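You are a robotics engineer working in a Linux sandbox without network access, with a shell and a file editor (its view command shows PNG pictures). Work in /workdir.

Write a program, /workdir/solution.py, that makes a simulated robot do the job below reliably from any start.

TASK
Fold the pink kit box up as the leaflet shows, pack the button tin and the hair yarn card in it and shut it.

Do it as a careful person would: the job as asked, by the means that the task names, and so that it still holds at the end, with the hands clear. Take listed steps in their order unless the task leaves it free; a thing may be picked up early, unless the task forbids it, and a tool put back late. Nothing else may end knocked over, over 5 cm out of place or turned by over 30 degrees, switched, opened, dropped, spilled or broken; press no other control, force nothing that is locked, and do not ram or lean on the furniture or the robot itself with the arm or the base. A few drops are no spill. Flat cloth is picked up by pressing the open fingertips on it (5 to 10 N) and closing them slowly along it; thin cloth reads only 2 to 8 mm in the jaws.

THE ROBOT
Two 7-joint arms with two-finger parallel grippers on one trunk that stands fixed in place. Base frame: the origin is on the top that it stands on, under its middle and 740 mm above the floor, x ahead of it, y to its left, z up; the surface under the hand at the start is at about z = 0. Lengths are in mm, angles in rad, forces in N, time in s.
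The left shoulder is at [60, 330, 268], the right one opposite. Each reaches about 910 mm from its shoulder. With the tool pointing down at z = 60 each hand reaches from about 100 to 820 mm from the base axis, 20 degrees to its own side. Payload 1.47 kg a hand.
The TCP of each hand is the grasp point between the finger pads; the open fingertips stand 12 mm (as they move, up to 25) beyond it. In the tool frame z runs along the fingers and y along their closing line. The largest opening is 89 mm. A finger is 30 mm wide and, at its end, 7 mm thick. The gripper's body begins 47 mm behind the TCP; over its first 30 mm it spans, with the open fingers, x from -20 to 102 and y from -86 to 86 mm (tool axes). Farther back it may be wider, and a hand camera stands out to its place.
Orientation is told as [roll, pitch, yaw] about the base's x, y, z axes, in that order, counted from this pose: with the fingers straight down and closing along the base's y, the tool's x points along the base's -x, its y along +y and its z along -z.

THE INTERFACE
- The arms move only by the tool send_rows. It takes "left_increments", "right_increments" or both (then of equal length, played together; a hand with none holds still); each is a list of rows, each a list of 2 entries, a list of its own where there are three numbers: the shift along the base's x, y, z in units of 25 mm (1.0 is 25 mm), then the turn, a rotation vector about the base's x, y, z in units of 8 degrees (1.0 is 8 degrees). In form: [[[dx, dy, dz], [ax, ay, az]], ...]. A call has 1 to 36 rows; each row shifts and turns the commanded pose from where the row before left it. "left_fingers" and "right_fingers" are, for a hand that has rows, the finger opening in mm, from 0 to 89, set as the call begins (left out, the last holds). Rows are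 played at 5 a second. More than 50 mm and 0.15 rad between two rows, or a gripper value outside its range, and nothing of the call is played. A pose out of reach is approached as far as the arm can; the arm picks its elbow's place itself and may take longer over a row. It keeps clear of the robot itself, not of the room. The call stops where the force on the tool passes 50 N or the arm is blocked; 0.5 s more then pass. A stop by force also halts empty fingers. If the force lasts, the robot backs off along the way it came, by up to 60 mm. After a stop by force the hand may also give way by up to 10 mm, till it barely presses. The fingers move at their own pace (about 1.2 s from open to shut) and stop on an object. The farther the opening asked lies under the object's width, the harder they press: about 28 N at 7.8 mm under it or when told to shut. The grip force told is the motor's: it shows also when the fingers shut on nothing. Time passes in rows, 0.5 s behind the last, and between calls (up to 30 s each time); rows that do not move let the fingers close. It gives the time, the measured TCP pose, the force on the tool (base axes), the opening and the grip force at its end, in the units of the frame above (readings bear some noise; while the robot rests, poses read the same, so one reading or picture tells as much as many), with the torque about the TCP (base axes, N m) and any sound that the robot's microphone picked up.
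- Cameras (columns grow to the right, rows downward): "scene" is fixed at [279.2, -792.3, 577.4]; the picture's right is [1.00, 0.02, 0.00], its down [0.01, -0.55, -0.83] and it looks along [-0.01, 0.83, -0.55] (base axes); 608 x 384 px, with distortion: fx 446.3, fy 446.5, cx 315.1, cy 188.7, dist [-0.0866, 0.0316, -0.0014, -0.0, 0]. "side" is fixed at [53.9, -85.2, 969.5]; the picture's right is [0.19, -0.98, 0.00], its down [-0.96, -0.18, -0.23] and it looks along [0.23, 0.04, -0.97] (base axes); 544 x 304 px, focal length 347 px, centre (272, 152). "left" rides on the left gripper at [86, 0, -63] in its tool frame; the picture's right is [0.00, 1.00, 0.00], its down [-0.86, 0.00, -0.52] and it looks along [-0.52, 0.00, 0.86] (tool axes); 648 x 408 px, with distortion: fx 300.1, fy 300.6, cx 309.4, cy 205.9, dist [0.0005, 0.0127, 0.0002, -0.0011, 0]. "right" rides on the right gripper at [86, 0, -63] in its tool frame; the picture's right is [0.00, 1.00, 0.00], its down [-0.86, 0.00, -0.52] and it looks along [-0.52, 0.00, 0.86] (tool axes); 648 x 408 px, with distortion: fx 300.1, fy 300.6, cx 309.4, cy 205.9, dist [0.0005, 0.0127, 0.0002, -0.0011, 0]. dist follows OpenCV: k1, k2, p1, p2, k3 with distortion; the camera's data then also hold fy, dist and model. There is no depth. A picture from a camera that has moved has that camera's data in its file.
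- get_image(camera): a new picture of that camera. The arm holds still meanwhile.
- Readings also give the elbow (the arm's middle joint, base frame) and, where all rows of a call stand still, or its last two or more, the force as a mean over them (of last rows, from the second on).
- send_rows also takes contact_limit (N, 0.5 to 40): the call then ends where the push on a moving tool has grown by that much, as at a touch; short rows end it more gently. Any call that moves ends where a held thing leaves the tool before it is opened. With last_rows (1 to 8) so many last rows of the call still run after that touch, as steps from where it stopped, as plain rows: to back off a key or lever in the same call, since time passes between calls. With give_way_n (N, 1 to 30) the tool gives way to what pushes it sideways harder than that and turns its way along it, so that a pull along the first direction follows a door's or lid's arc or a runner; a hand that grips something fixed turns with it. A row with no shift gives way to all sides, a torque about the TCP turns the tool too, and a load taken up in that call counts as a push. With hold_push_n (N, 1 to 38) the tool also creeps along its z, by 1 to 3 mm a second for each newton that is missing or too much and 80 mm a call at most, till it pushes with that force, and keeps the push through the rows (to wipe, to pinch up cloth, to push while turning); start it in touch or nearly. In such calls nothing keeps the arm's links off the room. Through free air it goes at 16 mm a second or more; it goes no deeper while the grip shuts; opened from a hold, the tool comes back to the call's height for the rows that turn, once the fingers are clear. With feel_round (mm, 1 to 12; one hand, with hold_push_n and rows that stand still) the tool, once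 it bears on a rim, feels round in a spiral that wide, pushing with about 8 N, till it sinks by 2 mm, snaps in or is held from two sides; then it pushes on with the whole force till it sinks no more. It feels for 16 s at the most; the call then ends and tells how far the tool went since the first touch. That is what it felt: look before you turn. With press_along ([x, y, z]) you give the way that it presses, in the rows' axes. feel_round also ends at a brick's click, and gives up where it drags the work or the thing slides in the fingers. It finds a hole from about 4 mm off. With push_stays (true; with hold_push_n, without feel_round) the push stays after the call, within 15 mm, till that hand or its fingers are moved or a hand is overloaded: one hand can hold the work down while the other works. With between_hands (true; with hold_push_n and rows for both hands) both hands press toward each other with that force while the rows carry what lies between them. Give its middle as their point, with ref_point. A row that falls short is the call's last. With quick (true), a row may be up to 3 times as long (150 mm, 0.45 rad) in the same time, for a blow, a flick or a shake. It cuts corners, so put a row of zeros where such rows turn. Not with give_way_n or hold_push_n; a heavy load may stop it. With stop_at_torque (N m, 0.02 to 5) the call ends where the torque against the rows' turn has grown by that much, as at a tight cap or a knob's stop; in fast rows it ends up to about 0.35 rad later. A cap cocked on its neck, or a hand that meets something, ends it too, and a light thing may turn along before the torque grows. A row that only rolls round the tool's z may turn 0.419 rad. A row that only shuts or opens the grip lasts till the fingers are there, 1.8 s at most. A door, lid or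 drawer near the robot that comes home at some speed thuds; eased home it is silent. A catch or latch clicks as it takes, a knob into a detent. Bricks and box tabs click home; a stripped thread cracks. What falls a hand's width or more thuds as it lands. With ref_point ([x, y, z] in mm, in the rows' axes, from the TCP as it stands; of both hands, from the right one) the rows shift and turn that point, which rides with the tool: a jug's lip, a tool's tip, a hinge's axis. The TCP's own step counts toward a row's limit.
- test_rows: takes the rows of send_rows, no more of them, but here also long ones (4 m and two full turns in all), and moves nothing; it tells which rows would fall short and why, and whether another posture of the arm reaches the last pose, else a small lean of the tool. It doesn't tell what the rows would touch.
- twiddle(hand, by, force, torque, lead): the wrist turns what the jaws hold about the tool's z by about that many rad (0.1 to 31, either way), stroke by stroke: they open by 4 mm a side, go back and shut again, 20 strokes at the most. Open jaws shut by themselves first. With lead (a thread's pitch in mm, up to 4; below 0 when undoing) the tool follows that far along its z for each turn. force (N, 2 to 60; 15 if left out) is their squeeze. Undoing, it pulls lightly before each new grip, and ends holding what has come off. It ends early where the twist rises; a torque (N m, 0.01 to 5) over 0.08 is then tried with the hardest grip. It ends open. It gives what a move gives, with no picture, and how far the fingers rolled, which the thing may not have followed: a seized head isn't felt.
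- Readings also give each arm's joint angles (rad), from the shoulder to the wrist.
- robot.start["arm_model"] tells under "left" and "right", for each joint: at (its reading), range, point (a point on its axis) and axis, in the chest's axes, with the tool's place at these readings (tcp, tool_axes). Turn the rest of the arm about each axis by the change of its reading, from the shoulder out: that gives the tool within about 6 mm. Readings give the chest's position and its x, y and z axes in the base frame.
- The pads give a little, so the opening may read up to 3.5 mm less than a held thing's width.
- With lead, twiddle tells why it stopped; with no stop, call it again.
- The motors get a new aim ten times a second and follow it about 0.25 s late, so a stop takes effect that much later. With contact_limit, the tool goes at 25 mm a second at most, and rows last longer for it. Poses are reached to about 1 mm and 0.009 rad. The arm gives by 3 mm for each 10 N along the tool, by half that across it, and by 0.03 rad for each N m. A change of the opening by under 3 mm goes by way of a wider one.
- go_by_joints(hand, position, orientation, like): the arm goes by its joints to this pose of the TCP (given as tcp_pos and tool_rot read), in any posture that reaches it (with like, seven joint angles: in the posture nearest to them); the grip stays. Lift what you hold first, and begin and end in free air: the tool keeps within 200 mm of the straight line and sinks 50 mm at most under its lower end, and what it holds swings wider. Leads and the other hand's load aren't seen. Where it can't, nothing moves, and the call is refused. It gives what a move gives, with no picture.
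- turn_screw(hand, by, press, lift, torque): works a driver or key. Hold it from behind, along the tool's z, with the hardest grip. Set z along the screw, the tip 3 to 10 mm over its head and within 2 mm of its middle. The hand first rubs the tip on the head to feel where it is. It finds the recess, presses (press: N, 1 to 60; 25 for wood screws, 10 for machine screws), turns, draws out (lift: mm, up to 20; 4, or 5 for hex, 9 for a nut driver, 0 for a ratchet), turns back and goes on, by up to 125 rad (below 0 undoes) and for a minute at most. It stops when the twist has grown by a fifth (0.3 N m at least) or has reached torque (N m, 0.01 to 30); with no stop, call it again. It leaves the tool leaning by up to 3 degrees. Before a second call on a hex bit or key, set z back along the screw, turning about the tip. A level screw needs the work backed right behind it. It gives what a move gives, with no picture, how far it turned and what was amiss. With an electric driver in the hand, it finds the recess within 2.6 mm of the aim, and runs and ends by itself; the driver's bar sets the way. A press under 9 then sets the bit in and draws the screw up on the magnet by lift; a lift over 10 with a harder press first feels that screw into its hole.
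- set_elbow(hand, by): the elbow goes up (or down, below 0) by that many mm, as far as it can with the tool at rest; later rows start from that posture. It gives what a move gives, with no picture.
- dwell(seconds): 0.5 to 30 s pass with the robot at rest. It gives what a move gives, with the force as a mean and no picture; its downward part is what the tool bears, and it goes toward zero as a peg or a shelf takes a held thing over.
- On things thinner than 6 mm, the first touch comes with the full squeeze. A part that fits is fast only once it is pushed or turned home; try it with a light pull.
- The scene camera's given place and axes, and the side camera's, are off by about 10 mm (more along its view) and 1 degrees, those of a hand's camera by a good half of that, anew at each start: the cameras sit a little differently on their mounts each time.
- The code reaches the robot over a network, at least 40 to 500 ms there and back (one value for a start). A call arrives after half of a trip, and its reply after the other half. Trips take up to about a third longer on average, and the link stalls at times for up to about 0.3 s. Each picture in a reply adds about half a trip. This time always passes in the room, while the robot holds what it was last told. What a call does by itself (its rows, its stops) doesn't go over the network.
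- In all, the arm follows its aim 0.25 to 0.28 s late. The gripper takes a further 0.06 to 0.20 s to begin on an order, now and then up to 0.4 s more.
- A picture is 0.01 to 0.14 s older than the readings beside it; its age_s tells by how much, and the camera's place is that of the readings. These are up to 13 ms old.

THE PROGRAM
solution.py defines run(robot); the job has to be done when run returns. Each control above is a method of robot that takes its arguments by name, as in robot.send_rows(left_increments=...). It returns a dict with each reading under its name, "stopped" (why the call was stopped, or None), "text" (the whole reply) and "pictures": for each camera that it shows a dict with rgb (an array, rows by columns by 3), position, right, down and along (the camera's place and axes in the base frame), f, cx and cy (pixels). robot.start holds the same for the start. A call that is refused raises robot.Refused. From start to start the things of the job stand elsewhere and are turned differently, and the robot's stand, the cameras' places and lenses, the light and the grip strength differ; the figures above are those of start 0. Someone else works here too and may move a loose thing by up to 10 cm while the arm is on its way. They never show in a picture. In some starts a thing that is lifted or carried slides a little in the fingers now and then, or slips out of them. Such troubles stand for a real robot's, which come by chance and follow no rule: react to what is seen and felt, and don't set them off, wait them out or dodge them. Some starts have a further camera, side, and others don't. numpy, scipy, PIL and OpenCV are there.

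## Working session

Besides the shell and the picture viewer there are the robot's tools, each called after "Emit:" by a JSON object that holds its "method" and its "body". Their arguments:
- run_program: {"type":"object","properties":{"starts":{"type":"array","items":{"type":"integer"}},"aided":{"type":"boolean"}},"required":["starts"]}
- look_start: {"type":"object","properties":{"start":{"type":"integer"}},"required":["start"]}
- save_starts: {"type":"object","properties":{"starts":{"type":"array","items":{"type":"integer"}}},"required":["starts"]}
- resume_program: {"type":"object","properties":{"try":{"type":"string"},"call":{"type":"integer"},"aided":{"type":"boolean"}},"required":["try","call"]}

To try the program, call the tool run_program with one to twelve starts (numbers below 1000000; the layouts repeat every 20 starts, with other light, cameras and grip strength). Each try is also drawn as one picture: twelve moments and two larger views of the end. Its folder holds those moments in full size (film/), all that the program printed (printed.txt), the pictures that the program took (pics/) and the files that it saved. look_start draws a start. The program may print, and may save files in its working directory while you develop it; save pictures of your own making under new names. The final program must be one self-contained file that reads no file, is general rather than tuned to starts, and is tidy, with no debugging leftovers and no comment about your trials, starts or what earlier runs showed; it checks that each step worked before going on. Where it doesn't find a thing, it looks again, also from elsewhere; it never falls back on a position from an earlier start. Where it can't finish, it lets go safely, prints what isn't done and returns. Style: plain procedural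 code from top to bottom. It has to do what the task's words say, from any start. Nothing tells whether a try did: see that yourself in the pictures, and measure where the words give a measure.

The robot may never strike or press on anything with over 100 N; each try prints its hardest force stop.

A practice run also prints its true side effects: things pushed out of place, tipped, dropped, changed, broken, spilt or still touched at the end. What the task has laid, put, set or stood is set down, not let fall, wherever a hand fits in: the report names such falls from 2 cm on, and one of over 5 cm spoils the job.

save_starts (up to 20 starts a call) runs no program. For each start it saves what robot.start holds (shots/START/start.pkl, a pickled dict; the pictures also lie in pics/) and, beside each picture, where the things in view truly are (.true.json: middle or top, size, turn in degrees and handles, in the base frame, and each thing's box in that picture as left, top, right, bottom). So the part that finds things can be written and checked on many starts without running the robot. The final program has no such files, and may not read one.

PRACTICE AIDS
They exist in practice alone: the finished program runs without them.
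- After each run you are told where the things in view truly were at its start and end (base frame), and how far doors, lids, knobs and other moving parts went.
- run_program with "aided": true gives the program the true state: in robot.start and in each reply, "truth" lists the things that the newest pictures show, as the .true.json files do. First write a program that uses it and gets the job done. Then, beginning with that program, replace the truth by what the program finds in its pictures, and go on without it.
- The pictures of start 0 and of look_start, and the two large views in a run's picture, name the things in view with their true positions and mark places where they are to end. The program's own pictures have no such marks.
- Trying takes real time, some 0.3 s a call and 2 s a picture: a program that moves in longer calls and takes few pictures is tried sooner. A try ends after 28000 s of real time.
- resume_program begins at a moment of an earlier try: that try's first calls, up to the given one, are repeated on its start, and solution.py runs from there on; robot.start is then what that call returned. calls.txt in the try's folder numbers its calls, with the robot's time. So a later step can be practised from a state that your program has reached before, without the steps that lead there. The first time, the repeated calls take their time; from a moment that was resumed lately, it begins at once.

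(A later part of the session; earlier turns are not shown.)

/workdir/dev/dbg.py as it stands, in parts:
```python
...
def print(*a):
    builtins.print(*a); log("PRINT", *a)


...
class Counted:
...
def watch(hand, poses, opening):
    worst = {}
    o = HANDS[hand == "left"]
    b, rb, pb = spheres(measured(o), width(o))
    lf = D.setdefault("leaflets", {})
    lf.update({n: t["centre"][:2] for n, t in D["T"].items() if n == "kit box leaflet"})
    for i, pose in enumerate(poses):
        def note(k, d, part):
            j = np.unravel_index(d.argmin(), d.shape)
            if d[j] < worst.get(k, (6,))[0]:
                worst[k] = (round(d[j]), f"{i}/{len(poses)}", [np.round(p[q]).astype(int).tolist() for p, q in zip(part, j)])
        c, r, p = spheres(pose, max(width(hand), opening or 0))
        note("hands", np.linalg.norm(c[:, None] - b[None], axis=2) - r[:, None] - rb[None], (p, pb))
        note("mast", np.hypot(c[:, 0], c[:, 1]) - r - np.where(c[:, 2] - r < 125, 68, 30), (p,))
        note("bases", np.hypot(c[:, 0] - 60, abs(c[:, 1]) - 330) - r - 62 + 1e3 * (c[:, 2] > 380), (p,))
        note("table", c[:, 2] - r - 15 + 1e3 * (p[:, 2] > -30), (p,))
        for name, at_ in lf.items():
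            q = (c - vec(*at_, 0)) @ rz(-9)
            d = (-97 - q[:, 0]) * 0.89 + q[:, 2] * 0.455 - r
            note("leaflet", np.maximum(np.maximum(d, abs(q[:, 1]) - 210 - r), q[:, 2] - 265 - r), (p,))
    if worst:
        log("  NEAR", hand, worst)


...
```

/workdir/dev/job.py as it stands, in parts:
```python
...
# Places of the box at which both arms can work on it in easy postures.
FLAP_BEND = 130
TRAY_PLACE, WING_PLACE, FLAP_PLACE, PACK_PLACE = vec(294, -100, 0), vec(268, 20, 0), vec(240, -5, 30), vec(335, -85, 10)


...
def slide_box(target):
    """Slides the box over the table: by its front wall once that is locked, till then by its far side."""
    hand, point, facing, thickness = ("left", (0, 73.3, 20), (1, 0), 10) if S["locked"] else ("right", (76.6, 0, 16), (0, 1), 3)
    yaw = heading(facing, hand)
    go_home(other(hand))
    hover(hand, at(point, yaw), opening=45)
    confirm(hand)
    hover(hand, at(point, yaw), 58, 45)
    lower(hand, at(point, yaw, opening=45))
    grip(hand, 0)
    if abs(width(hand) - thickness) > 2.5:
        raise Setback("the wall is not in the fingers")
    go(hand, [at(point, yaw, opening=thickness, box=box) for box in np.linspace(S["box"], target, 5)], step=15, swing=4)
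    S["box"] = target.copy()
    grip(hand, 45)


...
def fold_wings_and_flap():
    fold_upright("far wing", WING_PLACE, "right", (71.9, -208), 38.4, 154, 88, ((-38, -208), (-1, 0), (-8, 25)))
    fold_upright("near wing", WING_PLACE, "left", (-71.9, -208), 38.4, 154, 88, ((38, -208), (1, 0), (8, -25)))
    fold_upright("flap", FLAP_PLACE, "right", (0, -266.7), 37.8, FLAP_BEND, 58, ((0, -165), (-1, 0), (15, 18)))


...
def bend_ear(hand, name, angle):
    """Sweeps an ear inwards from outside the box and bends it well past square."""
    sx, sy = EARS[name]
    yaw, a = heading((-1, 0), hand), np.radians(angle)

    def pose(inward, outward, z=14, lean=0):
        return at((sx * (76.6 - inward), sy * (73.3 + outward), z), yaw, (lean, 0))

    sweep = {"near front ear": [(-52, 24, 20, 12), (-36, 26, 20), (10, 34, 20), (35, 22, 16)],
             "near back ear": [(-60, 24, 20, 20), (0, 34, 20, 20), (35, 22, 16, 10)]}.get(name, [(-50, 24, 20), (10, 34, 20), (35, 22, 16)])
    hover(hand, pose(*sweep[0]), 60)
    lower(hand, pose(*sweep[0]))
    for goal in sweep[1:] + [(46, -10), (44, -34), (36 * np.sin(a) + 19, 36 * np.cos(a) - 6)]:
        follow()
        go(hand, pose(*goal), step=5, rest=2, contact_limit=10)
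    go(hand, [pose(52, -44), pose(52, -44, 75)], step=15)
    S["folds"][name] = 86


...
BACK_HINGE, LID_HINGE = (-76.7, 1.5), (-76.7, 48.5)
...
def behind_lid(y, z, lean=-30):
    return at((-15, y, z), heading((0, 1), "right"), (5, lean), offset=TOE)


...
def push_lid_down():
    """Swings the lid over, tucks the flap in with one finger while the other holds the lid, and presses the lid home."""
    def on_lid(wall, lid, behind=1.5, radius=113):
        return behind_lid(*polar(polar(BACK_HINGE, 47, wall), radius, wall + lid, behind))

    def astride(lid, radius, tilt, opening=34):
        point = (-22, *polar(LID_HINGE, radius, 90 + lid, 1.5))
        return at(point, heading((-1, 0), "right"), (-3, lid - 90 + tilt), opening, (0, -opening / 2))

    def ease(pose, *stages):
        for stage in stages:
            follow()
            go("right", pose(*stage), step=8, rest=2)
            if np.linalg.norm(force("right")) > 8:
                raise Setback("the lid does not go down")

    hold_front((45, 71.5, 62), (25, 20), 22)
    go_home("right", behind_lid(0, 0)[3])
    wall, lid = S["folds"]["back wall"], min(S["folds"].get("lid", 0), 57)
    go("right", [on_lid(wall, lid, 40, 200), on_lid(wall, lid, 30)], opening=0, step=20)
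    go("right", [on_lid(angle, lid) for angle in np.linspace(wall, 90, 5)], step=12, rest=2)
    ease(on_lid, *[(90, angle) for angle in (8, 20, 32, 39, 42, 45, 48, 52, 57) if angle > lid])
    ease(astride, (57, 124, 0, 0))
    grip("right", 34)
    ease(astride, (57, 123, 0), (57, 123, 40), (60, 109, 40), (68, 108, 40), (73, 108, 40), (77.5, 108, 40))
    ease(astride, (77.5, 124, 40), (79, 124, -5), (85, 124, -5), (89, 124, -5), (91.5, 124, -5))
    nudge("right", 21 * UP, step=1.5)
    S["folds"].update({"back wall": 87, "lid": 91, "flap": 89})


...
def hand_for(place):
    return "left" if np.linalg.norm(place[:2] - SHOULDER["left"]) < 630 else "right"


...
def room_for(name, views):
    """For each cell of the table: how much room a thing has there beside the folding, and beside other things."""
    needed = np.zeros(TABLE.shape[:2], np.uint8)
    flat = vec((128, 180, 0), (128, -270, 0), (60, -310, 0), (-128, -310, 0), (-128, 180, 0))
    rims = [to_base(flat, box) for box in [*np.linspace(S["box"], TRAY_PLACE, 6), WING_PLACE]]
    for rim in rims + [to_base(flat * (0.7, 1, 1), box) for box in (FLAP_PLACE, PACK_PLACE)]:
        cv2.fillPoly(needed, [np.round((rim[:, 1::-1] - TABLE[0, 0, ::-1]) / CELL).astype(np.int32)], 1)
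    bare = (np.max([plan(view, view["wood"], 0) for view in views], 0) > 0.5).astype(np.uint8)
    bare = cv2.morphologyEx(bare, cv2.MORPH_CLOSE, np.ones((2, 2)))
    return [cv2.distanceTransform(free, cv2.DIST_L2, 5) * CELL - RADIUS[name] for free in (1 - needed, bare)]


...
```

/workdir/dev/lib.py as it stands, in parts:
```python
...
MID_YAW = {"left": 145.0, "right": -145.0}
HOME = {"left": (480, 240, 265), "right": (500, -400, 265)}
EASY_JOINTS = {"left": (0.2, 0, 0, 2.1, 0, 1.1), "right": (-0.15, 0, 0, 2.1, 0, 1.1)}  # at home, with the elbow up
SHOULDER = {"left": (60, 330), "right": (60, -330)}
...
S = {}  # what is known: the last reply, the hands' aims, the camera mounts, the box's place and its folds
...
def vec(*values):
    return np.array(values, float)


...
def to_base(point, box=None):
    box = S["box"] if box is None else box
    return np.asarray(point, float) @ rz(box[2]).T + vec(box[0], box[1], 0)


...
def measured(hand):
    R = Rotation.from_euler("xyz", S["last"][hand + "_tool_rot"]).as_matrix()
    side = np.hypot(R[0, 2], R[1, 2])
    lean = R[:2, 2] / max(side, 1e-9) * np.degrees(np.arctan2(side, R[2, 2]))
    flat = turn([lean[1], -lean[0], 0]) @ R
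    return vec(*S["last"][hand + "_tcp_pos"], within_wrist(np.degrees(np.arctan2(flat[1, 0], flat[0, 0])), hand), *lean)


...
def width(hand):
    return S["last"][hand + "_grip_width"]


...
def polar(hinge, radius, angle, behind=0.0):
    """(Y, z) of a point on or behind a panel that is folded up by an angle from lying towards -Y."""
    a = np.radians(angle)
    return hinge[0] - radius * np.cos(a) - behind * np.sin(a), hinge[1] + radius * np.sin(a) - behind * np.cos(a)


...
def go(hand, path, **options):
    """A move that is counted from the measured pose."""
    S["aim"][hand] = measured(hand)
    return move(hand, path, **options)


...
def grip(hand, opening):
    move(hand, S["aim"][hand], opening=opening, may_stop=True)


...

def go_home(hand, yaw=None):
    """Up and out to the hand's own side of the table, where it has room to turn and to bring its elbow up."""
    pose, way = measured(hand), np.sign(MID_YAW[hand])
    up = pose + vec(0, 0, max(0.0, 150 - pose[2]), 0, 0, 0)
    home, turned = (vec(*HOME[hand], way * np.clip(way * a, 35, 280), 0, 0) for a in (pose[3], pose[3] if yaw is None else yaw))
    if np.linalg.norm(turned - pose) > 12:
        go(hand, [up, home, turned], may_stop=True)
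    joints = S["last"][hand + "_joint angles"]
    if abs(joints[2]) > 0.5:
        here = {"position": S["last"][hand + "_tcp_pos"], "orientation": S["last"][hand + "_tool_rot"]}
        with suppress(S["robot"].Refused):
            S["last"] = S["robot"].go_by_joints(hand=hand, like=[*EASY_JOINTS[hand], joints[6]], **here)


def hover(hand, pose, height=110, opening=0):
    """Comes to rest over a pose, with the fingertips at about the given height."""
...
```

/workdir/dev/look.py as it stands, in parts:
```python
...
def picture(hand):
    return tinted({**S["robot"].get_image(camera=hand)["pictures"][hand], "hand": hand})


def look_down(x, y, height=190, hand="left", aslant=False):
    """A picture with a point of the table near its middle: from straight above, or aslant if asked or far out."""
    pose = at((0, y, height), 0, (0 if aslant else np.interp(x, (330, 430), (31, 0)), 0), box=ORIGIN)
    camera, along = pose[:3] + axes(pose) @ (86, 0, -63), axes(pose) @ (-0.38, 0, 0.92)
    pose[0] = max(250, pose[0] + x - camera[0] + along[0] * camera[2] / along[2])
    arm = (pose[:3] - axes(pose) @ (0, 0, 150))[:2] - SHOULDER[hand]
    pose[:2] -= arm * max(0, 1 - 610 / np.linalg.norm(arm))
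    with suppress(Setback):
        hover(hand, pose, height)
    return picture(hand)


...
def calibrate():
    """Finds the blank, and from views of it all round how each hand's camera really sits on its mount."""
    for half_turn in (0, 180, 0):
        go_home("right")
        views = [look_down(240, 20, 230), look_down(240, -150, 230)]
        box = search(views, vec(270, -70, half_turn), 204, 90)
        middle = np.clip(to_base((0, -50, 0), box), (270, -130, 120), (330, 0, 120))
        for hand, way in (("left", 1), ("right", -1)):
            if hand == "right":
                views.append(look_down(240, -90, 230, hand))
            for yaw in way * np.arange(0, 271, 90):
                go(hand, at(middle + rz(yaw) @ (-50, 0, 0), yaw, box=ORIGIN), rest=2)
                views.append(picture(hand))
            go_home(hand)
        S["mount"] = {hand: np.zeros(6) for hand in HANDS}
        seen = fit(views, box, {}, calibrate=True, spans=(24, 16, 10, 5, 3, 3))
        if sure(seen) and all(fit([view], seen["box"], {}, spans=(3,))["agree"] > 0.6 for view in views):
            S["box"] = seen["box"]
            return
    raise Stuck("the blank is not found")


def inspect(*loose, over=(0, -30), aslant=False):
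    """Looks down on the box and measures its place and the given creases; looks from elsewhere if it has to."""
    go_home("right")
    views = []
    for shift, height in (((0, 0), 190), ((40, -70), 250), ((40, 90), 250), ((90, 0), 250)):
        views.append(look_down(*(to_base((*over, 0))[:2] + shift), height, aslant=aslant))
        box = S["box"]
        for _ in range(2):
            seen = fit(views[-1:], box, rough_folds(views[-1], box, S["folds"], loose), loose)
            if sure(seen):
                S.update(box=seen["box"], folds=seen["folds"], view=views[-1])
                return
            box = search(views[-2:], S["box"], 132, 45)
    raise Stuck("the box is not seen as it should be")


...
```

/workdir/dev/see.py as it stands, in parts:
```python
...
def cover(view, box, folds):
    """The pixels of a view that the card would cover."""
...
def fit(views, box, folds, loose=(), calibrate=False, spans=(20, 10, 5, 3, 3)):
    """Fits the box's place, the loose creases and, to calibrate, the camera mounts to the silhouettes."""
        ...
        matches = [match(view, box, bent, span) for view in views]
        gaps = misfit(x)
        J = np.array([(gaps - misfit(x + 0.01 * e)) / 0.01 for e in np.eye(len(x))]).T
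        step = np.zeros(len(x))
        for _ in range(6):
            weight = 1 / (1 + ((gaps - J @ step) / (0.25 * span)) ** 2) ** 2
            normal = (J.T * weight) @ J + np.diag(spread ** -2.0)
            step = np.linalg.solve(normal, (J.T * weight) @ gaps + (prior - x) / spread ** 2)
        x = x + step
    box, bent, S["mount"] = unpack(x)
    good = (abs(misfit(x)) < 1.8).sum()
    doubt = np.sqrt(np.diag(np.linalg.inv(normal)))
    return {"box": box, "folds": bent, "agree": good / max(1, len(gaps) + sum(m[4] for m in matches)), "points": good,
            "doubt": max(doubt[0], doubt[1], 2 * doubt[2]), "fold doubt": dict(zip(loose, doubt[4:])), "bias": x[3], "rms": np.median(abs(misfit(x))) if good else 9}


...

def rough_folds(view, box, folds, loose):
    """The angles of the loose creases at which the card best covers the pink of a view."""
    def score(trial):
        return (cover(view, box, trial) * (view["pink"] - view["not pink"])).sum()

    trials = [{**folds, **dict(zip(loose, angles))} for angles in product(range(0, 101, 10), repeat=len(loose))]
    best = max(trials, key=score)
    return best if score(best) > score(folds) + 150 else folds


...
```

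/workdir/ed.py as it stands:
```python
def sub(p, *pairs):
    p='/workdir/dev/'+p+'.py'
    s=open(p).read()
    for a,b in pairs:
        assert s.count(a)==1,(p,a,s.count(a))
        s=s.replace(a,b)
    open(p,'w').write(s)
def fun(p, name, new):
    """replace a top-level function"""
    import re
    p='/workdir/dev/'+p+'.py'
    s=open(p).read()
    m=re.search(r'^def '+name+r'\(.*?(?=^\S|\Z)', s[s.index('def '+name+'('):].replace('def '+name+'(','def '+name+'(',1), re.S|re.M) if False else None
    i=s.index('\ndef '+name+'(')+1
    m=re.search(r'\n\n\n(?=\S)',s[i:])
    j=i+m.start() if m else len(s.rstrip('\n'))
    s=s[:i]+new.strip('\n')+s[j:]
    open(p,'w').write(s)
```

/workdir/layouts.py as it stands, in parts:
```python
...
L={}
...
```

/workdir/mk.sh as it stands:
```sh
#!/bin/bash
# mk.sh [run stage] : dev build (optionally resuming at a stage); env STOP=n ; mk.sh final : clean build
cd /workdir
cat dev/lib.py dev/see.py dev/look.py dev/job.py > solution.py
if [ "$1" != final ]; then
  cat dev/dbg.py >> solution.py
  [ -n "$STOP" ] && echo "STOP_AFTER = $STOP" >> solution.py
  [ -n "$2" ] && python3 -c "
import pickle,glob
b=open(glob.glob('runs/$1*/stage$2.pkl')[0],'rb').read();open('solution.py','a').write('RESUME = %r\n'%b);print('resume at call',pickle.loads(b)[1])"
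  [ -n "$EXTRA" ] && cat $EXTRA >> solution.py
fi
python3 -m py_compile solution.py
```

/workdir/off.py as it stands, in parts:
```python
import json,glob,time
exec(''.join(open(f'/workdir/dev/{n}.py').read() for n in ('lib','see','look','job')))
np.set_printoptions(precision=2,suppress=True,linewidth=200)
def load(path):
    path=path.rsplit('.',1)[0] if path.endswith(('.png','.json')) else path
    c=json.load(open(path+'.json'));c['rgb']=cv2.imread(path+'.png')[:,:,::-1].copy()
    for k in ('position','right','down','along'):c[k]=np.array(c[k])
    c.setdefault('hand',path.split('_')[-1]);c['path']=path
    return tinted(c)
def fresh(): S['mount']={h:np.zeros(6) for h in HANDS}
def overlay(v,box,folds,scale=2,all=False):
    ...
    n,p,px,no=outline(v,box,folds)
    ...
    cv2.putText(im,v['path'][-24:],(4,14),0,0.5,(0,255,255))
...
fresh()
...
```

```bash
cd /workdir; grep -n "bend_ear" runs/050_start13/log.txt | cut -c1-170 | sed -n 1,48p; echo;  grep -n "bend_ear" runs/050_start2/log.txt | cut -c1-170 | sed -n 11,20p
```

```text
184:[191] bend_ear/hover | l 128.6 97.3 57.5 F 0.5 0.0 -0.3 j 0.4 0.3 0.3   
185:[192] bend_ear/lower | l 125.0 97.5 20.5 F -0.1 0.6 -0.2   
186:[193] bend_front_ears/bend_ear | l 67.4 107.5 21.1 F 0.8 0.4 0.3   ffe=45.1 fs=91.4
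187:[194] bend_front_ears/bend_ear | l 42.3 94.9 15.6 F -0.4 0.3 -0.2   ffe=81.8
188:[195] bend_front_ears/bend_ear | l 29.7 64.2 14.3 F -0.4 0.9 0.2   ffe=122.7
189:[196] bend_front_ears/bend_ear | l 33.2 39.2 14.2 F 0.0 -0.0 0.1   ffe=146.1 fs=87.0
190:[197] bend_front_ears/bend_ear | l 44.4 34.0 13.5 F 0.1 0.4 0.2   ffe=159.7 fs=84.5
191:[198] bend_front_ears/bend_ear | l 22.7 28.4 76.0 F -0.1 0.4 -0.7   ffe=86.2 fs=81.7
192:[199] bend_ear/hover | l -129.1 98.2 58.8 F -0.4 0.3 -0.2 j 0.6 -0.1 0.6   
193:[200] bend_ear/lower | l -124.8 97.1 20.3 F -0.6 0.8 -0.4   
194:[201] bend_front_ears/bend_ear | l -113.7 99.2 20.3 F 0.0 -0.1 -0.3   nfe=-35.3
195:[202] bend_front_ears/bend_ear | l -67.1 107.1 20.3 F -0.7 0.4 0.4   nfe=43.6 ns=92.2
196:[203] bend_front_ears/bend_ear | l -64.1 105.7 19.4 F -0.6 1.0 0.1 STOP stopped in row 3 (left hand): the force on the tool changed by as much as was asked; the c  nf
213:[219] bend_ear/hover | r 127.6 -96.2 58.5 F 0.3 0.3 -0.3 j 0.3 0.0 0.0   wt=-0.8
214:[220] bend_ear/lower | r 125.7 -97.8 20.2 F 0.2 0.1 0.0   
215:[221] bend_back_ears/bend_ear | r 67.7 -107.9 19.6 F 0.5 -0.5 0.1   fbe=42.6 fs=91.9
216:[222] bend_back_ears/bend_ear | r 41.2 -95.8 16.4 F 0.2 -0.5 0.1 POSTURE 0.4 -0.1 0.1 2.8 0.0 0.4 -2.7 z566   fbe=79.7
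217:[223] bend_back_ears/bend_ear | r 31.1 -62.7 14.9 F -0.4 -0.7 0.1 POSTURE 0.4 -0.1 0.1 2.8 0.0 0.4 -2.6 z564   fbe=124.2 fs=90.8
218:[224] bend_back_ears/bend_ear | r 32.9 -39.4 13.5 F -0.1 -0.5 0.1 POSTURE 0.4 -0.0 0.2 2.7 0.0 0.4 -2.6 z562   fbe=145.3 fs=88.0
219:[225] bend_back_ears/bend_ear | r 44.9 -33.7 13.7 F -0.3 -0.1 -0.2 POSTURE 0.4 0.0 0.2 2.7 0.0 0.4 -2.6 z561   fbe=160.1 fs=86.2
220:[226] bend_back_ears/bend_ear | r 23.8 -30.4 75.8 F 0.3 -0.7 -0.3   fbe=86.0 fs=83.5
225:[231] bend_ear/hover | r -138.8 -98.5 61.4 F -0.9 -0.4 0.0 j 0.5 -0.6 0.1 POSTURE 0.5 -0.6 0.1 3.0 0.3 1.1 -2.7 z538   
226:[232] bend_ear/lower | r -135.3 -97.5 19.9 F -0.4 -0.3 0.0 POSTURE 0.5 -0.4 0.1 3.0 0.3 0.8 -2.8 z558   
227:[233] bend_back_ears/bend_ear | r -77.1 -107.5 19.3 F -3.2 -0.4 1.2   nbe=22.9 wt=1.8 iw=2.7 fw=-4.2 bw=-4.5 ns=104.2 lid=4.5
228:[234] bend_back_ears/bend_ear | r -71.5 -106.1 18.5 F -1.4 -1.8 0.8 STOP stopped in row 4 (right hand): the force on the tool changed by as much as was asked; the   
262:[261] bend_ear/hover | l -127.7 97.2 60.8 F -0.2 -0.2 0.0 j 0.6 -0.1 0.6   
263:[262] bend_ear/lower | l -128.0 95.9 19.8 F 0.6 -0.2 0.3   
265:[263] bend_front_ears/bend_ear | l -112.6 98.8 20.3 F 0.5 -0.3 0.2   fs=91.2
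267:[264] bend_front_ears/bend_ear | l -66.0 108.4 19.3 F -0.4 0.1 -0.2   nfe=41.0
268:[265] bend_front_ears/bend_ear | l -42.2 95.1 16.2 F -0.3 0.5 -0.2   nfe=79.5 ns=91.8
269:[266] bend_front_ears/bend_ear | l -30.3 63.3 15.2 F 0.5 0.7 0.3   nfe=123.8 ns=90.2
270:[267] bend_front_ears/bend_ear | l -33.6 38.8 13.4 F 0.2 0.7 0.4   nfe=148.5 ns=87.9
271:[268] bend_front_ears/bend_ear | l -44.9 34.4 14.6 F 0.4 0.2 -0.1   nfe=161.2 ns=83.0
272:[269] bend_front_ears/bend_ear | l -24.7 29.0 74.0 F 0.6 -0.9 -0.5   nfe=87.6 ns=77.5
292:[289] bend_ear/hover | r -135.1 -97.2 60.8 F -0.4 0.1 -0.0 j 0.5 -0.6 0.2 POSTURE 0.5 -0.6 0.2 3.0 0.3 1.1 -2.8 z539   
293:[290] bend_ear/lower | r -138.3 -96.8 20.8 F -0.0 -0.4 0.7 POSTURE 0.5 -0.4 0.2 3.0 0.4 0.9 -2.8 z556   
294:[291] bend_back_ears/bend_ear | r -76.7 -108.2 19.1 F -0.4 -0.6 -0.2   nbe=41.8 ns=91.9
295:[292] bend_back_ears/bend_ear | r -41.9 -95.1 15.8 F 0.1 -0.4 0.0 POSTURE 0.4 -0.2 0.2 2.9 0.2 0.6 -2.8 z564   nbe=81.1
296:[293] bend_back_ears/bend_ear | r -30.0 -62.9 13.9 F 0.3 -0.5 0.0 POSTURE 0.4 -0.2 0.3 3.0 0.2 0.4 -2.6 z561   nbe=123.1 ns=90.4
297:[294] bend_back_ears/bend_ear | r -33.0 -38.8 14.2 F 0.5 -0.7 -0.2 POSTURE 0.5 -0.2 0.3 2.9 0.2 0.4 -2.5 z566   nbe=146.3 ns=87.9
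298:[295] bend_back_ears/bend_ear | r -44.7 -34.1 13.7 F 0.4 -0.2 0.1 POSTURE 0.5 -0.2 0.4 2.9 0.2 0.4 -2.5 z564   nbe=159.7 ns=84.8
299:[296] bend_back_ears/bend_ear | r -25.0 -29.8 74.9 F -0.2 0.9 0.2   nbe=86.7 ns=83.8

187:[191] bend_front_ears/bend_ear | l -112.2 99.2 20.7 F -0.3 -0.0 -0.1   nfe=-30.1
188:[192] bend_front_ears/bend_ear | l -67.6 107.5 18.3 F -0.8 0.2 -0.1   nfe=43.2 ns=90.2
189:[193] bend_front_ears/bend_ear | l -40.5 95.2 16.0 F -0.1 0.4 0.2   nfe=81.4 ns=91.8
190:[194] bend_front_ears/bend_ear | l -31.9 65.0 14.9 F 0.4 0.4 0.4   nfe=123.1 ns=90.4
191:[195] bend_front_ears/bend_ear | l -32.0 38.0 13.6 F 0.1 0.3 0.1   nfe=145.9 ns=85.6
192:[196] bend_front_ears/bend_ear | l -44.6 33.5 13.9 F 0.2 0.2 0.1   nfe=159.5 ns=81.9
193:[197] bend_front_ears/bend_ear | l -23.2 30.1 74.3 F -0.6 0.6 0.7   nfe=84.5
210:[214] bend_ear/hover | r 128.7 -98.2 59.5 F 0.4 0.0 -0.2 j 0.3 0.0 0.1   wt=-0.8
211:[215] bend_ear/lower | r 126.2 -98.8 21.6 F -0.6 0.0 -0.1   
212:[216] bend_back_ears/bend_ear | r 65.8 -107.8 19.7 F 0.7 -0.3 -0.0   fbe=45.6 fs=90.5
```

```bash
cd /workdir; for s in 9 0 2 3 5 6 8 10 13 14; do awk '/STAGE 5/{f=1} /STAGE 6/{f=0} f' runs/050_start$s/log.txt | grep -E "hold/hover \| r|bend_over/hover \| l" | head -3 | cut -c1-100; done; cat layouts.py | head -30; python3 - <<'E'
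import glob,json
for s in range(20):
    f=glob.glob(f'/workdir/shots/{s}/**/*scene.true.json',recursive=True)
    T=json.load(open(f[0]));T=T if isinstance(T,list) else T.get('things',T)
    print(s,[(t['name'][:9],[round(c) for c in t['centre'][:2]],round(t['yaw'])) for t in T if t['name'] in('kit box leaflet','pink kit box','button tin','hair yarn card')])
E
```

```text
[411] hold/hover | r 38.2 -210.0 71.0 F 0.1 0.8 0.0 j 0.2 -0.3 0.0   
[418] bend_over/hover | l -129.0 -202.9 112.6 F -0.8 0.3 0.8 j 0.9 0.3 0.6  ['left hand out of reach
[427] hold/hover | r 39.9 -208.9 73.3 F 0.2 0.1 -0.2 j 0.5 -0.4 -0.3   
[387] hold/hover | r 36.3 -209.5 73.7 F 0.4 0.2 -0.5 j 0.2 -0.4 -0.0   
[393] bend_over/hover | l -129.3 -206.4 107.4 F -0.2 -0.5 0.0 j 1.2 0.3 0.3   
[395] bend_over/hover | l -130.7 -207.7 30.7 F -0.1 0.1 -0.4 j 1.2 0.4 0.2   
[398] hold/hover | r 37.0 -207.3 72.8 F -0.1 0.2 -0.0 j 0.2 -0.4 -0.1   
[405] bend_over/hover | l -133.0 -206.5 108.8 F -0.4 -0.5 -0.1 j 0.9 0.4 0.6   
[407] bend_over/hover | l -129.6 -208.0 29.7 F 0.4 -0.8 -0.5 j 0.9 0.5 0.5   
[437] hold/hover | r 38.3 -209.2 73.3 F 0.0 0.6 0.1 j 0.2 -0.4 -0.0   
[443] bend_over/hover | l -133.4 -207.6 108.4 F -0.2 -0.4 -0.0 j 0.9 0.3 0.6   
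[445] bend_over/hover | l -129.8 -207.8 29.3 F 0.1 -0.4 -0.4 j 1.0 0.5 0.5   
[411] hold/hover | r 38.6 -206.5 72.1 F 0.1 0.2 -0.2 j 0.2 -0.3 -0.0   
[417] bend_over/hover | l -131.2 -209.2 108.8 F -0.1 -0.3 0.1 j 1.0 0.3 0.4   
[419] bend_over/hover | l -132.3 -206.6 31.4 F 0.5 -0.4 -0.3 j 1.1 0.5 0.3   
[425] hold/hover | r 35.9 -206.5 72.0 F -0.2 0.6 -0.4 j 0.3 -0.4 -0.0   
[431] bend_over/hover | l -129.3 -206.5 109.2 F 0.1 -0.7 -0.2 j 0.9 0.3 0.6   
[433] bend_over/hover | l -131.7 -209.1 28.8 F 0.3 -0.2 -0.0 j 0.9 0.5 0.5   
[418] hold/hover | r 40.2 -207.4 71.4 F -0.2 0.5 -0.4 j 0.2 -0.3 -0.0   
[426] bend_over/hover | l -130.4 -209.8 108.9 F -0.4 -0.6 0.1 j 0.9 0.4 0.6   
[428] bend_over/hover | l -131.7 -207.1 30.9 F 0.0 -0.2 -0.3 j 0.9 0.5 0.5   
[379] hold/hover | r 39.1 -209.1 71.2 F -0.0 0.4 -0.2 j 0.3 -0.4 -0.1   
[385] bend_over/hover | l -132.0 -206.7 110.2 F -0.1 -0.2 -0.1 j 1.0 0.3 0.5   
[387] bend_over/hover | l -131.5 -208.4 28.4 F 0.1 -0.4 -0.3 j 1.0 0.5 0.4   
[435] hold/hover | r 36.8 -208.6 72.3 F 0.0 0.0 -0.2 j 0.2 -0.3 -0.0   
[442] bend_over/hover | l -130.7 -207.5 110.1 F -0.3 -0.3 0.2 j 1.2 0.3 0.3   
[444] bend_over/hover | l -132.7 -207.1 29.1 F 0.2 -0.3 -0.2 j 1.2 0.4 0.2   
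[385] hold/hover | r 37.5 -207.3 72.9 F 0.0 0.5 -0.1 j 0.2 -0.3 -0.0   
[392] bend_over/hover | l -131.3 -207.9 108.5 F 0.2 -0.3 -0.1 j 1.3 0.3 0.1   
[394] bend_over/hover | l -131.5 -208.2 29.0 F 0.2 0.0 0.0 j 1.3 0.4 0.1   
import json,glob,pickle,numpy as np
L={}
for s in range(20):
    T={}
    for f in glob.glob(f'shots/{s}/pics/*.true.json'):
        d=json.load(open(f))
        for t in (d if isinstance(d,list) else d.get('things',d)): T[t['name']]=t
    L[s]=T
if __name__=='__main__':
  for s,T in L.items():
    g=lambda n:[round(x) for x in (*T[n]['centre'][:2],T[n].get('yaw',0))] if n in T else None
    st=pickle.load(open(f'shots/{s}/start.pkl','rb'))
    b=g('pink kit box') or g('pink kit box inside')
    print(s,b and (b[:2],b[2]%360-180),'tin',g('button tin'),'card',g('hair yarn card'),'lf',(g('kit box leaflet') or [])[:2],[round(x) for x in st['left_tcp_pos']],[round(x) for x in st['right_tcp_pos']],np.round(st['left_tool_rot'],1)+0,np.round(st['right_tool_rot'],1)+0,len(st['pictures']))
0 [('pink kit ', [216, 17], 163), ('button ti', [448, 39], -126), ('hair yarn', [381, -122], -110), ('kit box l', [607, -152], -99)]
1 [('pink kit ', [259, -133], -178), ('button ti', [468, -77], -124), ('hair yarn', [438, -265], -79), ('kit box l', [643, -252], -98)]
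2 [('pink kit ', [285, -44], -166), ('button ti', [530, 62], 52), ('hair yarn', [492, -146], -65)]
3 [('pink kit ', [173, -74], 148), ('button ti', [429, 6], -98), ('hair yarn', [323, -167], -125), ('kit box l', [572, -188], -99)]
4 [('pink kit ', [281, -170], 146), ('button ti', [481, -16], -95), ('hair yarn', [463, -220], -112)]
5 [('pink kit ', [208, -78], -166), ('button ti', [364, 157], 30), ('hair yarn', [446, -17], -112), ('kit box l', [607, -152], -99)]
6 [('pink kit ', [256, 39], 137), ('button ti', [434, 7], -99), ('hair yarn', [344, -187], -75), ('kit box l', [607, -152], -99)]
7 [('pink kit ', [283, -113], 166), ('button ti', [521, 6], 100), ('hair yarn', [473, -210], -64), ('kit box l', [678, -223], -99)]
8 [('pink kit ', [289, 3], -177), ('button ti', [488, 99], 29), ('hair yarn', [484, -70], -103), ('kit box l', [678, -152], -99)]
9 [('pink kit ', [330, 5], 153), ('button ti', [525, 47], 41), ('hair yarn', [482, -102], -108), ('kit box l', [678, -152], -99)]
10 [('pink kit ', [185, -101], -170), ('button ti', [390, 6], -73), ('hair yarn', [396, -154], -131), ('kit box l', [572, -188], -99)]
11 [('pink kit ', [302, -4], 143), ('button ti', [469, -29], -99), ('hair yarn', [441, -148], -84), ('kit box l', [643, -188], -99)]
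12 [('pink kit ', [302, -106], 164), ('button ti', [517, 5], 136), ('hair yarn', [491, -230], -124)]
13 [('pink kit ', [246, -44], 148), ('button ti', [458, 49], 34), ('hair yarn', [408, -122], -101), ('kit box l', [607, -152], -99)]
14 [('pink kit ', [292, -157], 146), ('button ti', [453, 79], 11), ('hair yarn', [538, -70], -67), ('kit box l', [678, -223], -99)]
15 [('pink kit ', [302, -9], 149), ('button ti', [506, 140], -28), ('hair yarn', [508, -44], -85), ('kit box l', [678, -152], -99)]
16 [('pink kit ', [233, -67], 155), ('button ti', [364, 148], 110), ('hair yarn', [438, -121], -79), ('kit box l', [607, -152], -99)]
17 [('pink kit ', [224, -74], 173), ('button ti', [396, 79], 34), ('hair yarn', [405, -143], -67), ('kit box l', [572, -188], -99)]
18 [('pink kit ', [198, -48], -170), ('button ti', [446, 59], -86), ('hair yarn', [427, -160], -66), ('kit box l', [607, -152], -99)]
19 [('pink kit ', [245, -42], -165), ('button ti', [398, 97], 24), ('hair yarn', [428, -116], -99), ('kit box l', [607, -152], -99)]
```

```bash
cd /workdir; cat > /tmp/e.py <<'E'
exec(open('/workdir/ed.py').read())
sub('lib',('"right": (500, -400, 265)','"right": (500, -400, 320)'),
 ('''# at home, with the elbow up''','''# the first six, at home with the elbow up'''))
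fun('lib','go_home','''
def go_home(hand, yaw=None):
    """Up and out to the hand's own side of the table, where it has room to turn and to bring its elbow up."""
    pose, way = measured(hand), np.sign(MID_YAW[hand])
    up = pose + vec(0, 0, max(0.0, 150 - pose[2]), 0, 0, 0)
    home, turned = (vec(*HOME[hand], way * np.clip(way * a, 35, 280), 0, 0) for a in (pose[3], pose[3] if yaw is None else yaw))
    arrived = np.linalg.norm(turned - pose) < 12 or go(hand, [up, home, turned], may_stop=True)
    easy = vec(*EASY_JOINTS[hand], EASY_JOINTS[hand][0] + np.radians(abs(turned[3]) - 180))
    amiss = abs(S["last"][hand + "_joint angles"] - easy)
    if (not arrived or amiss[2] > 0.5 or amiss[6] > 1.5) and measured(hand)[2] > 120:
        orientation = [0.0, 0.0, float(np.radians((turned[3] + 180) % 360 - 180))]
        with suppress(S["robot"].Refused):
            S["last"] = S["robot"].go_by_joints(hand=hand, position=list(HOME[hand]), orientation=orientation, like=easy.tolist())
''')
sub('look',
('''        middle = np.clip(to_base((0, -50, 0), box), (270, -130, 120), (330, 0, 120))
        for hand, way in (("left", 1), ("right", -1)):
            if hand == "right":
                views.append(look_down(240, -90, 230, hand))
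            for yaw in way * np.arange(0, 271, 90):
''','''        middle = np.clip(to_base((0, -50, 0), box), (290, -100, 135), (330, 0, 135))
        for hand, yaws in (("left", (0, 90, 180, 270)), ("right", (-35, -100, -190, -280))):
            for yaw in yaws:
'''),
('''def look_down(x, y, height=190, hand="left", aslant=False):''','''def look_down(x, y, height=190, aslant=False):'''),
('''[:2] - SHOULDER[hand]
    pose[:2]''','''[:2] - SHOULDER["left"]
    pose[:2]'''),
('''        hover(hand, pose, height)
    return picture(hand)''','''        hover("left", pose, height)
    return picture("left")'''),
('''    for half_turn in (0, 180, 0):
        go_home("right")
''','''    go_home("left")
    for half_turn in (0, 180, 0):
        go_home("right")
'''),
('''            seen = fit(views[-1:], box, rough_folds(views[-1], box, S["folds"], loose), loose)
''','''            fits = [fit(views[-1:], box, folds, loose) for folds in likely_folds(views[-1], box, loose)]
            seen = max(fits, key=lambda f: f["agree"] * f["points"])
'''))
fun('see','rough_folds','''
def likely_folds(view, box, loose):
    """The folds as they are expected and, if others cover the pink of a view better, the best of those."""
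    def score(folds):
        return (cover(view, box, folds) * (view["pink"] - view["not pink"])).sum()

    trials = [{**S["folds"], **dict(zip(loose, angles))} for angles in product(range(0, 101, 10), repeat=len(loose))]
    best = max(trials, key=score)
    return [S["folds"], best] if score(best) > score(S["folds"]) + 150 else [S["folds"]]
''')
sub('job',
('''FLAP_BEND = 130
TRAY_PLACE, WING_PLACE, FLAP_PLACE, PACK_PLACE = vec(294, -100, 0), vec(268, 20, 0), vec(240, -5, 30), vec(335, -85, 10)
''','''TRAY_PLACE, FLAP_PLACE, PACK_PLACE = vec(294, -100, 0), vec(240, -5, 30), vec(335, -35, 10)
FAR_WING_PLACE, NEAR_WING_PLACE = vec(266, 20, 0), vec(292, 15, 0)
'''),
('"far wing", WING_PLACE','"far wing", FAR_WING_PLACE'),('"near wing", WING_PLACE','"near wing", NEAR_WING_PLACE'),('FLAP_BEND','132'),
('''    rims = [to_base(flat, box) for box in [*np.linspace(S["box"], TRAY_PLACE, 6), WING_PLACE]]
''','''    rims = [to_base(flat, box) for box in [*np.linspace(S["box"], TRAY_PLACE, 6), FAR_WING_PLACE, NEAR_WING_PLACE]]
'''),
('''    grip(hand, 0)
    if abs(width(hand) - thickness) > 2.5:
''','''    grip(hand, 6 if S["locked"] else 0)
    if abs(width(hand) - thickness) > 2.5:
'''),
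('''    sweep = {"near front ear": [(-52, 24, 20, 12), (-36, 26, 20), (10, 34, 20), (35, 22, 16)],
             "near back ear": [(-60, 24, 20, 20), (0, 34, 20, 20), (35, 22, 16, 10)]}.get(name, [(-50, 24, 20), (10, 34, 20), (35, 22, 16)])
''','''    sweep = {"near front ear": [(-52, 30, 11, 12), (-36, 34, 11), (10, 36, 18), (35, 22, 21)],
             "near back ear": [(-60, 30, 14, 20), (-30, 36, 14, 18), (0, 36, 20, 16), (35, 22, 23, 10)],
             }.get(name, [(-50, 30, 11), (10, 36, 18), (35, 22, 21)])
'''),
('''    go("right", [on_lid(wall, lid, 40, 200), on_lid(wall, lid, 30)], opening=0, step=20)
''','''    edge = polar(polar(BACK_HINGE, 47, wall), 143, wall + lid, 25)
    way_in = [behind_lid(edge[0], edge[1] + 70, -10), behind_lid(*edge, -15), on_lid(wall, lid, 25)]
    go("right", way_in, opening=0, step=20)
'''))
sub('dbg',('''            note("leaflet", np''','''            e = c - vec(*at_, 0) - (-222, -320, 0)
            note("beadleaf", np.linalg.norm(np.maximum(np.stack([-e[:, 0], e[:, 1] - (265 - e[:, 2]).clip(0) * 0.5, e[:, 2] - 265], 1), 0), axis=1) - r - 10, (p,))
            note("leaflet", np'''))
E
python3 /tmp/e.py; grep -n "slide_box" runs/050_start2/log.txt | cut -c1-170 | tail -12; grep -n -i "bead" runs/050_start0/printed.txt | head -3; python3 - <<'E'
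exec(open('/workdir/layouts.py').read().split("if __name__")[0])
for n,t in L[0].items():
    if 'leaf' in n: print(n,{k:v for k,v in t.items() if k in('centre','size','yaw','top')})
E
```

```text
488:[474] slide_box/hover | l -0.7 75.2 110.0 F -0.2 -0.6 -0.4 w45.2 g0.0 j 0.2 -0.4 0.6   
490:[476] slide_box/hover | l 0.5 72.1 58.3 F 0.2 -0.1 -0.4 w45.2 g0.0 j 0.2 -0.3 0.7   
491:[477] slide_box/lower | l 0.5 72.3 20.3 F -0.3 0.2 0.5 w45.2 g0.1   
492:[478] slide_box/grip | l 0.6 72.2 18.9 F -0.0 0.1 -0.0 w9.5 g21.9   iw=103.7
493:[479] bring_box/slide_box | l -74.1 44.3 20.1 F 0.2 0.4 0.0 w9.5 g21.7   
494:[480] slide_box/grip | l 0.6 73.0 21.5 F 0.0 0.2 -0.3 w44.6 g0.1   wt=75.0
576:[556] slide_box/hover | l 1.1 74.6 110.9 F -0.9 -0.5 -0.1 w45.2 g0.0 j 0.4 -0.5 0.7   
578:[558] slide_box/hover | l 0.0 71.9 58.6 F 0.2 -0.4 -0.3 w45.2 g0.1 j 0.3 -0.3 0.8   
579:[559] slide_box/lower | l -2.2 73.5 20.2 F -0.4 -0.3 -0.5 w45.2 g0.1   
580:[560] slide_box/grip | l -1.5 73.4 18.5 F -0.0 0.1 0.0 w9.4 g22.0   iw=102.3
581:[561] bring_box/slide_box | l 63.9 -41.1 19.0 F -0.3 0.1 0.3 w9.4 g22.1   
582:[562] slide_box/grip | l -0.8 73.9 20.4 F 0.1 -0.0 -0.2 w44.4 g0.0   wt=76.3 bw=32.4
kit box leaflet {'centre': [607.0, -152.0, 133.0], 'size': [420.0, 193.0, 265.0], 'yaw': -99.0}
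```

```bash
cd /workdir; sed -i 's/grip(hand, 6 if S\["locked"\] else 0)/grip(hand, 7 if S["locked"] else 0)/' dev/job.py; sed -i 's/f=rough_folds(v,S\[.box.\],S\[.folds.\],names)/F=likely_folds(v,S["box"],names)/; s/r=fit(\[v\],S\[.box.\],f,names)/r=max([fit([v],S["box"],f,names) for f in F],key=lambda f:f["agree"]*f["points"])/' /tmp/reg.py; cp /tmp/reg.py reg.py; python3 reg.py 050 | cut -c1-170; ./mk.sh
```

```text
134
runs/050_start0/v0654 ['back wall', 'lid'] true [87.4, 94.4] old [87.9, 23.4] new [84.9 94.5] ag 0.95 sure True fd [0.5 0.4]
runs/050_start0/v0698 ['back wall', 'lid'] true [87.4, 94.6] old [87.7, 22.5] new [84.9 94.5] ag 0.96 sure True fd [0.5 0.4]
runs/050_start10/v0609 ['back wall', 'lid'] true [87.2, 91.8] old [86.8, 17.7] new [87.1 92.3] ag 0.96 sure True fd [0.4 0.4]
runs/050_start10/v0655 ['back wall', 'lid'] true [87.4, 94.5] old [87.8, 22.2] new [86.4 93.3] ag 0.92 sure True fd [0.4 0.4]
runs/050_start10/v0700 ['back wall', 'lid'] true [87.4, 94.5] old [87.8, 22.1] new [86.4 93.3] ag 0.96 sure True fd [0.4 0.4]
runs/050_start10/v0744 ['back wall', 'lid'] true [87.4, 94.2] old [88.0, 23.8] new [86.5 93.3] ag 0.98 sure True fd [0.4 0.4]
runs/050_start13/v0730 ['back wall', 'lid'] true [87.4, 94.2] old [87.5, 31.2] new [87.1 92.8] ag 0.99 sure True fd [0.4 0.4]
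runs/050_start13/v0775 ['back wall', 'lid'] true [87.4, 94.3] old [87.6, 30.9] new [87.1 92.8] ag 0.99 sure True fd [0.4 0.4]
runs/050_start14/v0517 ['back wall'] true [33.5] old [38.1] new [38.1] ag 0.94 sure True fd [0.2]
runs/050_start3/v0564 ['back wall'] true [32.1] old [37.4] new [37.4] ag 0.89 sure True fd [0.2]
runs/050_start3/v0641 ['back wall', 'lid'] true [29.9, 7.1] old [37.2, 1.3] new [37.2  1.3] ag 0.95 sure True fd [0.9 1.2]
runs/050_start3/v0686 ['back wall', 'lid'] true [87.5, 94.4] old [84.6, 17.5] new [85.5 94.1] ag 0.97 sure True fd [0.4 0.4]
runs/050_start5/v0703 ['back wall', 'lid'] true [87.3, 92.7] old [88.2, 24.4] new [87.2 92.4] ag 0.98 sure True fd [0.4 0.4]
runs/050_start5/v0712 ['back wall', 'lid'] true [87.3, 92.7] old [88.5, 23.0] new [87.3 92.4] ag 0.94 sure True fd [0.4 0.4]
runs/050_start6/v0679 ['back wall', 'lid'] true [87.4, 93.7] old [88.0, 12.4] new [87.5 92.5] ag 0.95 sure True fd [0.4 0.4]
runs/050_start6/v0724 ['back wall', 'lid'] true [87.4, 94.2] old [89.0, 23.1] new [87.5 92.4] ag 0.95 sure True fd [0.4 0.4]
runs/050_start6/v0769 ['back wall', 'lid'] true [87.4, 94.2] old [88.9, 22.1] new [87.4 92.6] ag 0.97 sure True fd [0.4 0.4]
runs/050_start6/v0814 ['back wall', 'lid'] true [87.4, 94.0] old [88.7, 22.5] new [87.3 92.7] ag 0.98 sure True fd [0.4 0.4]
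runs/050_start8/v0239 ['far side', 'near side'] true [89.5, 89.3] old [94.1, 91.0] new [91. 90.] ag 1.00 sure True fd [0.2 0.3]
runs/050_start8/v0297 ['front wall', 'wall top', 'inner wall'] true [50.5, 55.4, 42.8] old [60.4, 11.8, 76.1] new [-11.7 -25.6 -29.5] ag 0.88 sure True fd [ 3.6 21.5 18.2
```

```bash
cd /workdir; cat > /tmp/e.py <<'E'
exec(open('/workdir/ed.py').read())
sub('see',('''        x = x + step
''','''        x = x + step
        x[4:4 + len(loose)] = np.maximum(x[4:4 + len(loose)], -4)  # no panel bends down into the table
'''))
E
python3 /tmp/e.py; python3 reg.py 050 | grep -v "'lid'" | cut -c1-190; ./mk.sh
```

```text
134
runs/050_start14/v0517 ['back wall'] true [33.5] old [38.1] new [38.1] ag 0.94 sure True fd [0.2]
runs/050_start3/v0564 ['back wall'] true [32.1] old [37.4] new [37.4] ag 0.89 sure True fd [0.2]
runs/050_start8/v0239 ['far side', 'near side'] true [89.5, 89.3] old [94.1, 91.0] new [91. 90.] ag 1.00 sure True fd [0.2 0.3]
runs/050_start8/v0297 ['front wall', 'wall top', 'inner wall'] true [50.5, 55.4, 42.8] old [60.4, 11.8, 76.1] new [60.4 11.7 76.1] ag 0.90 sure True fd [ 2.9 17.4 15.6]
```

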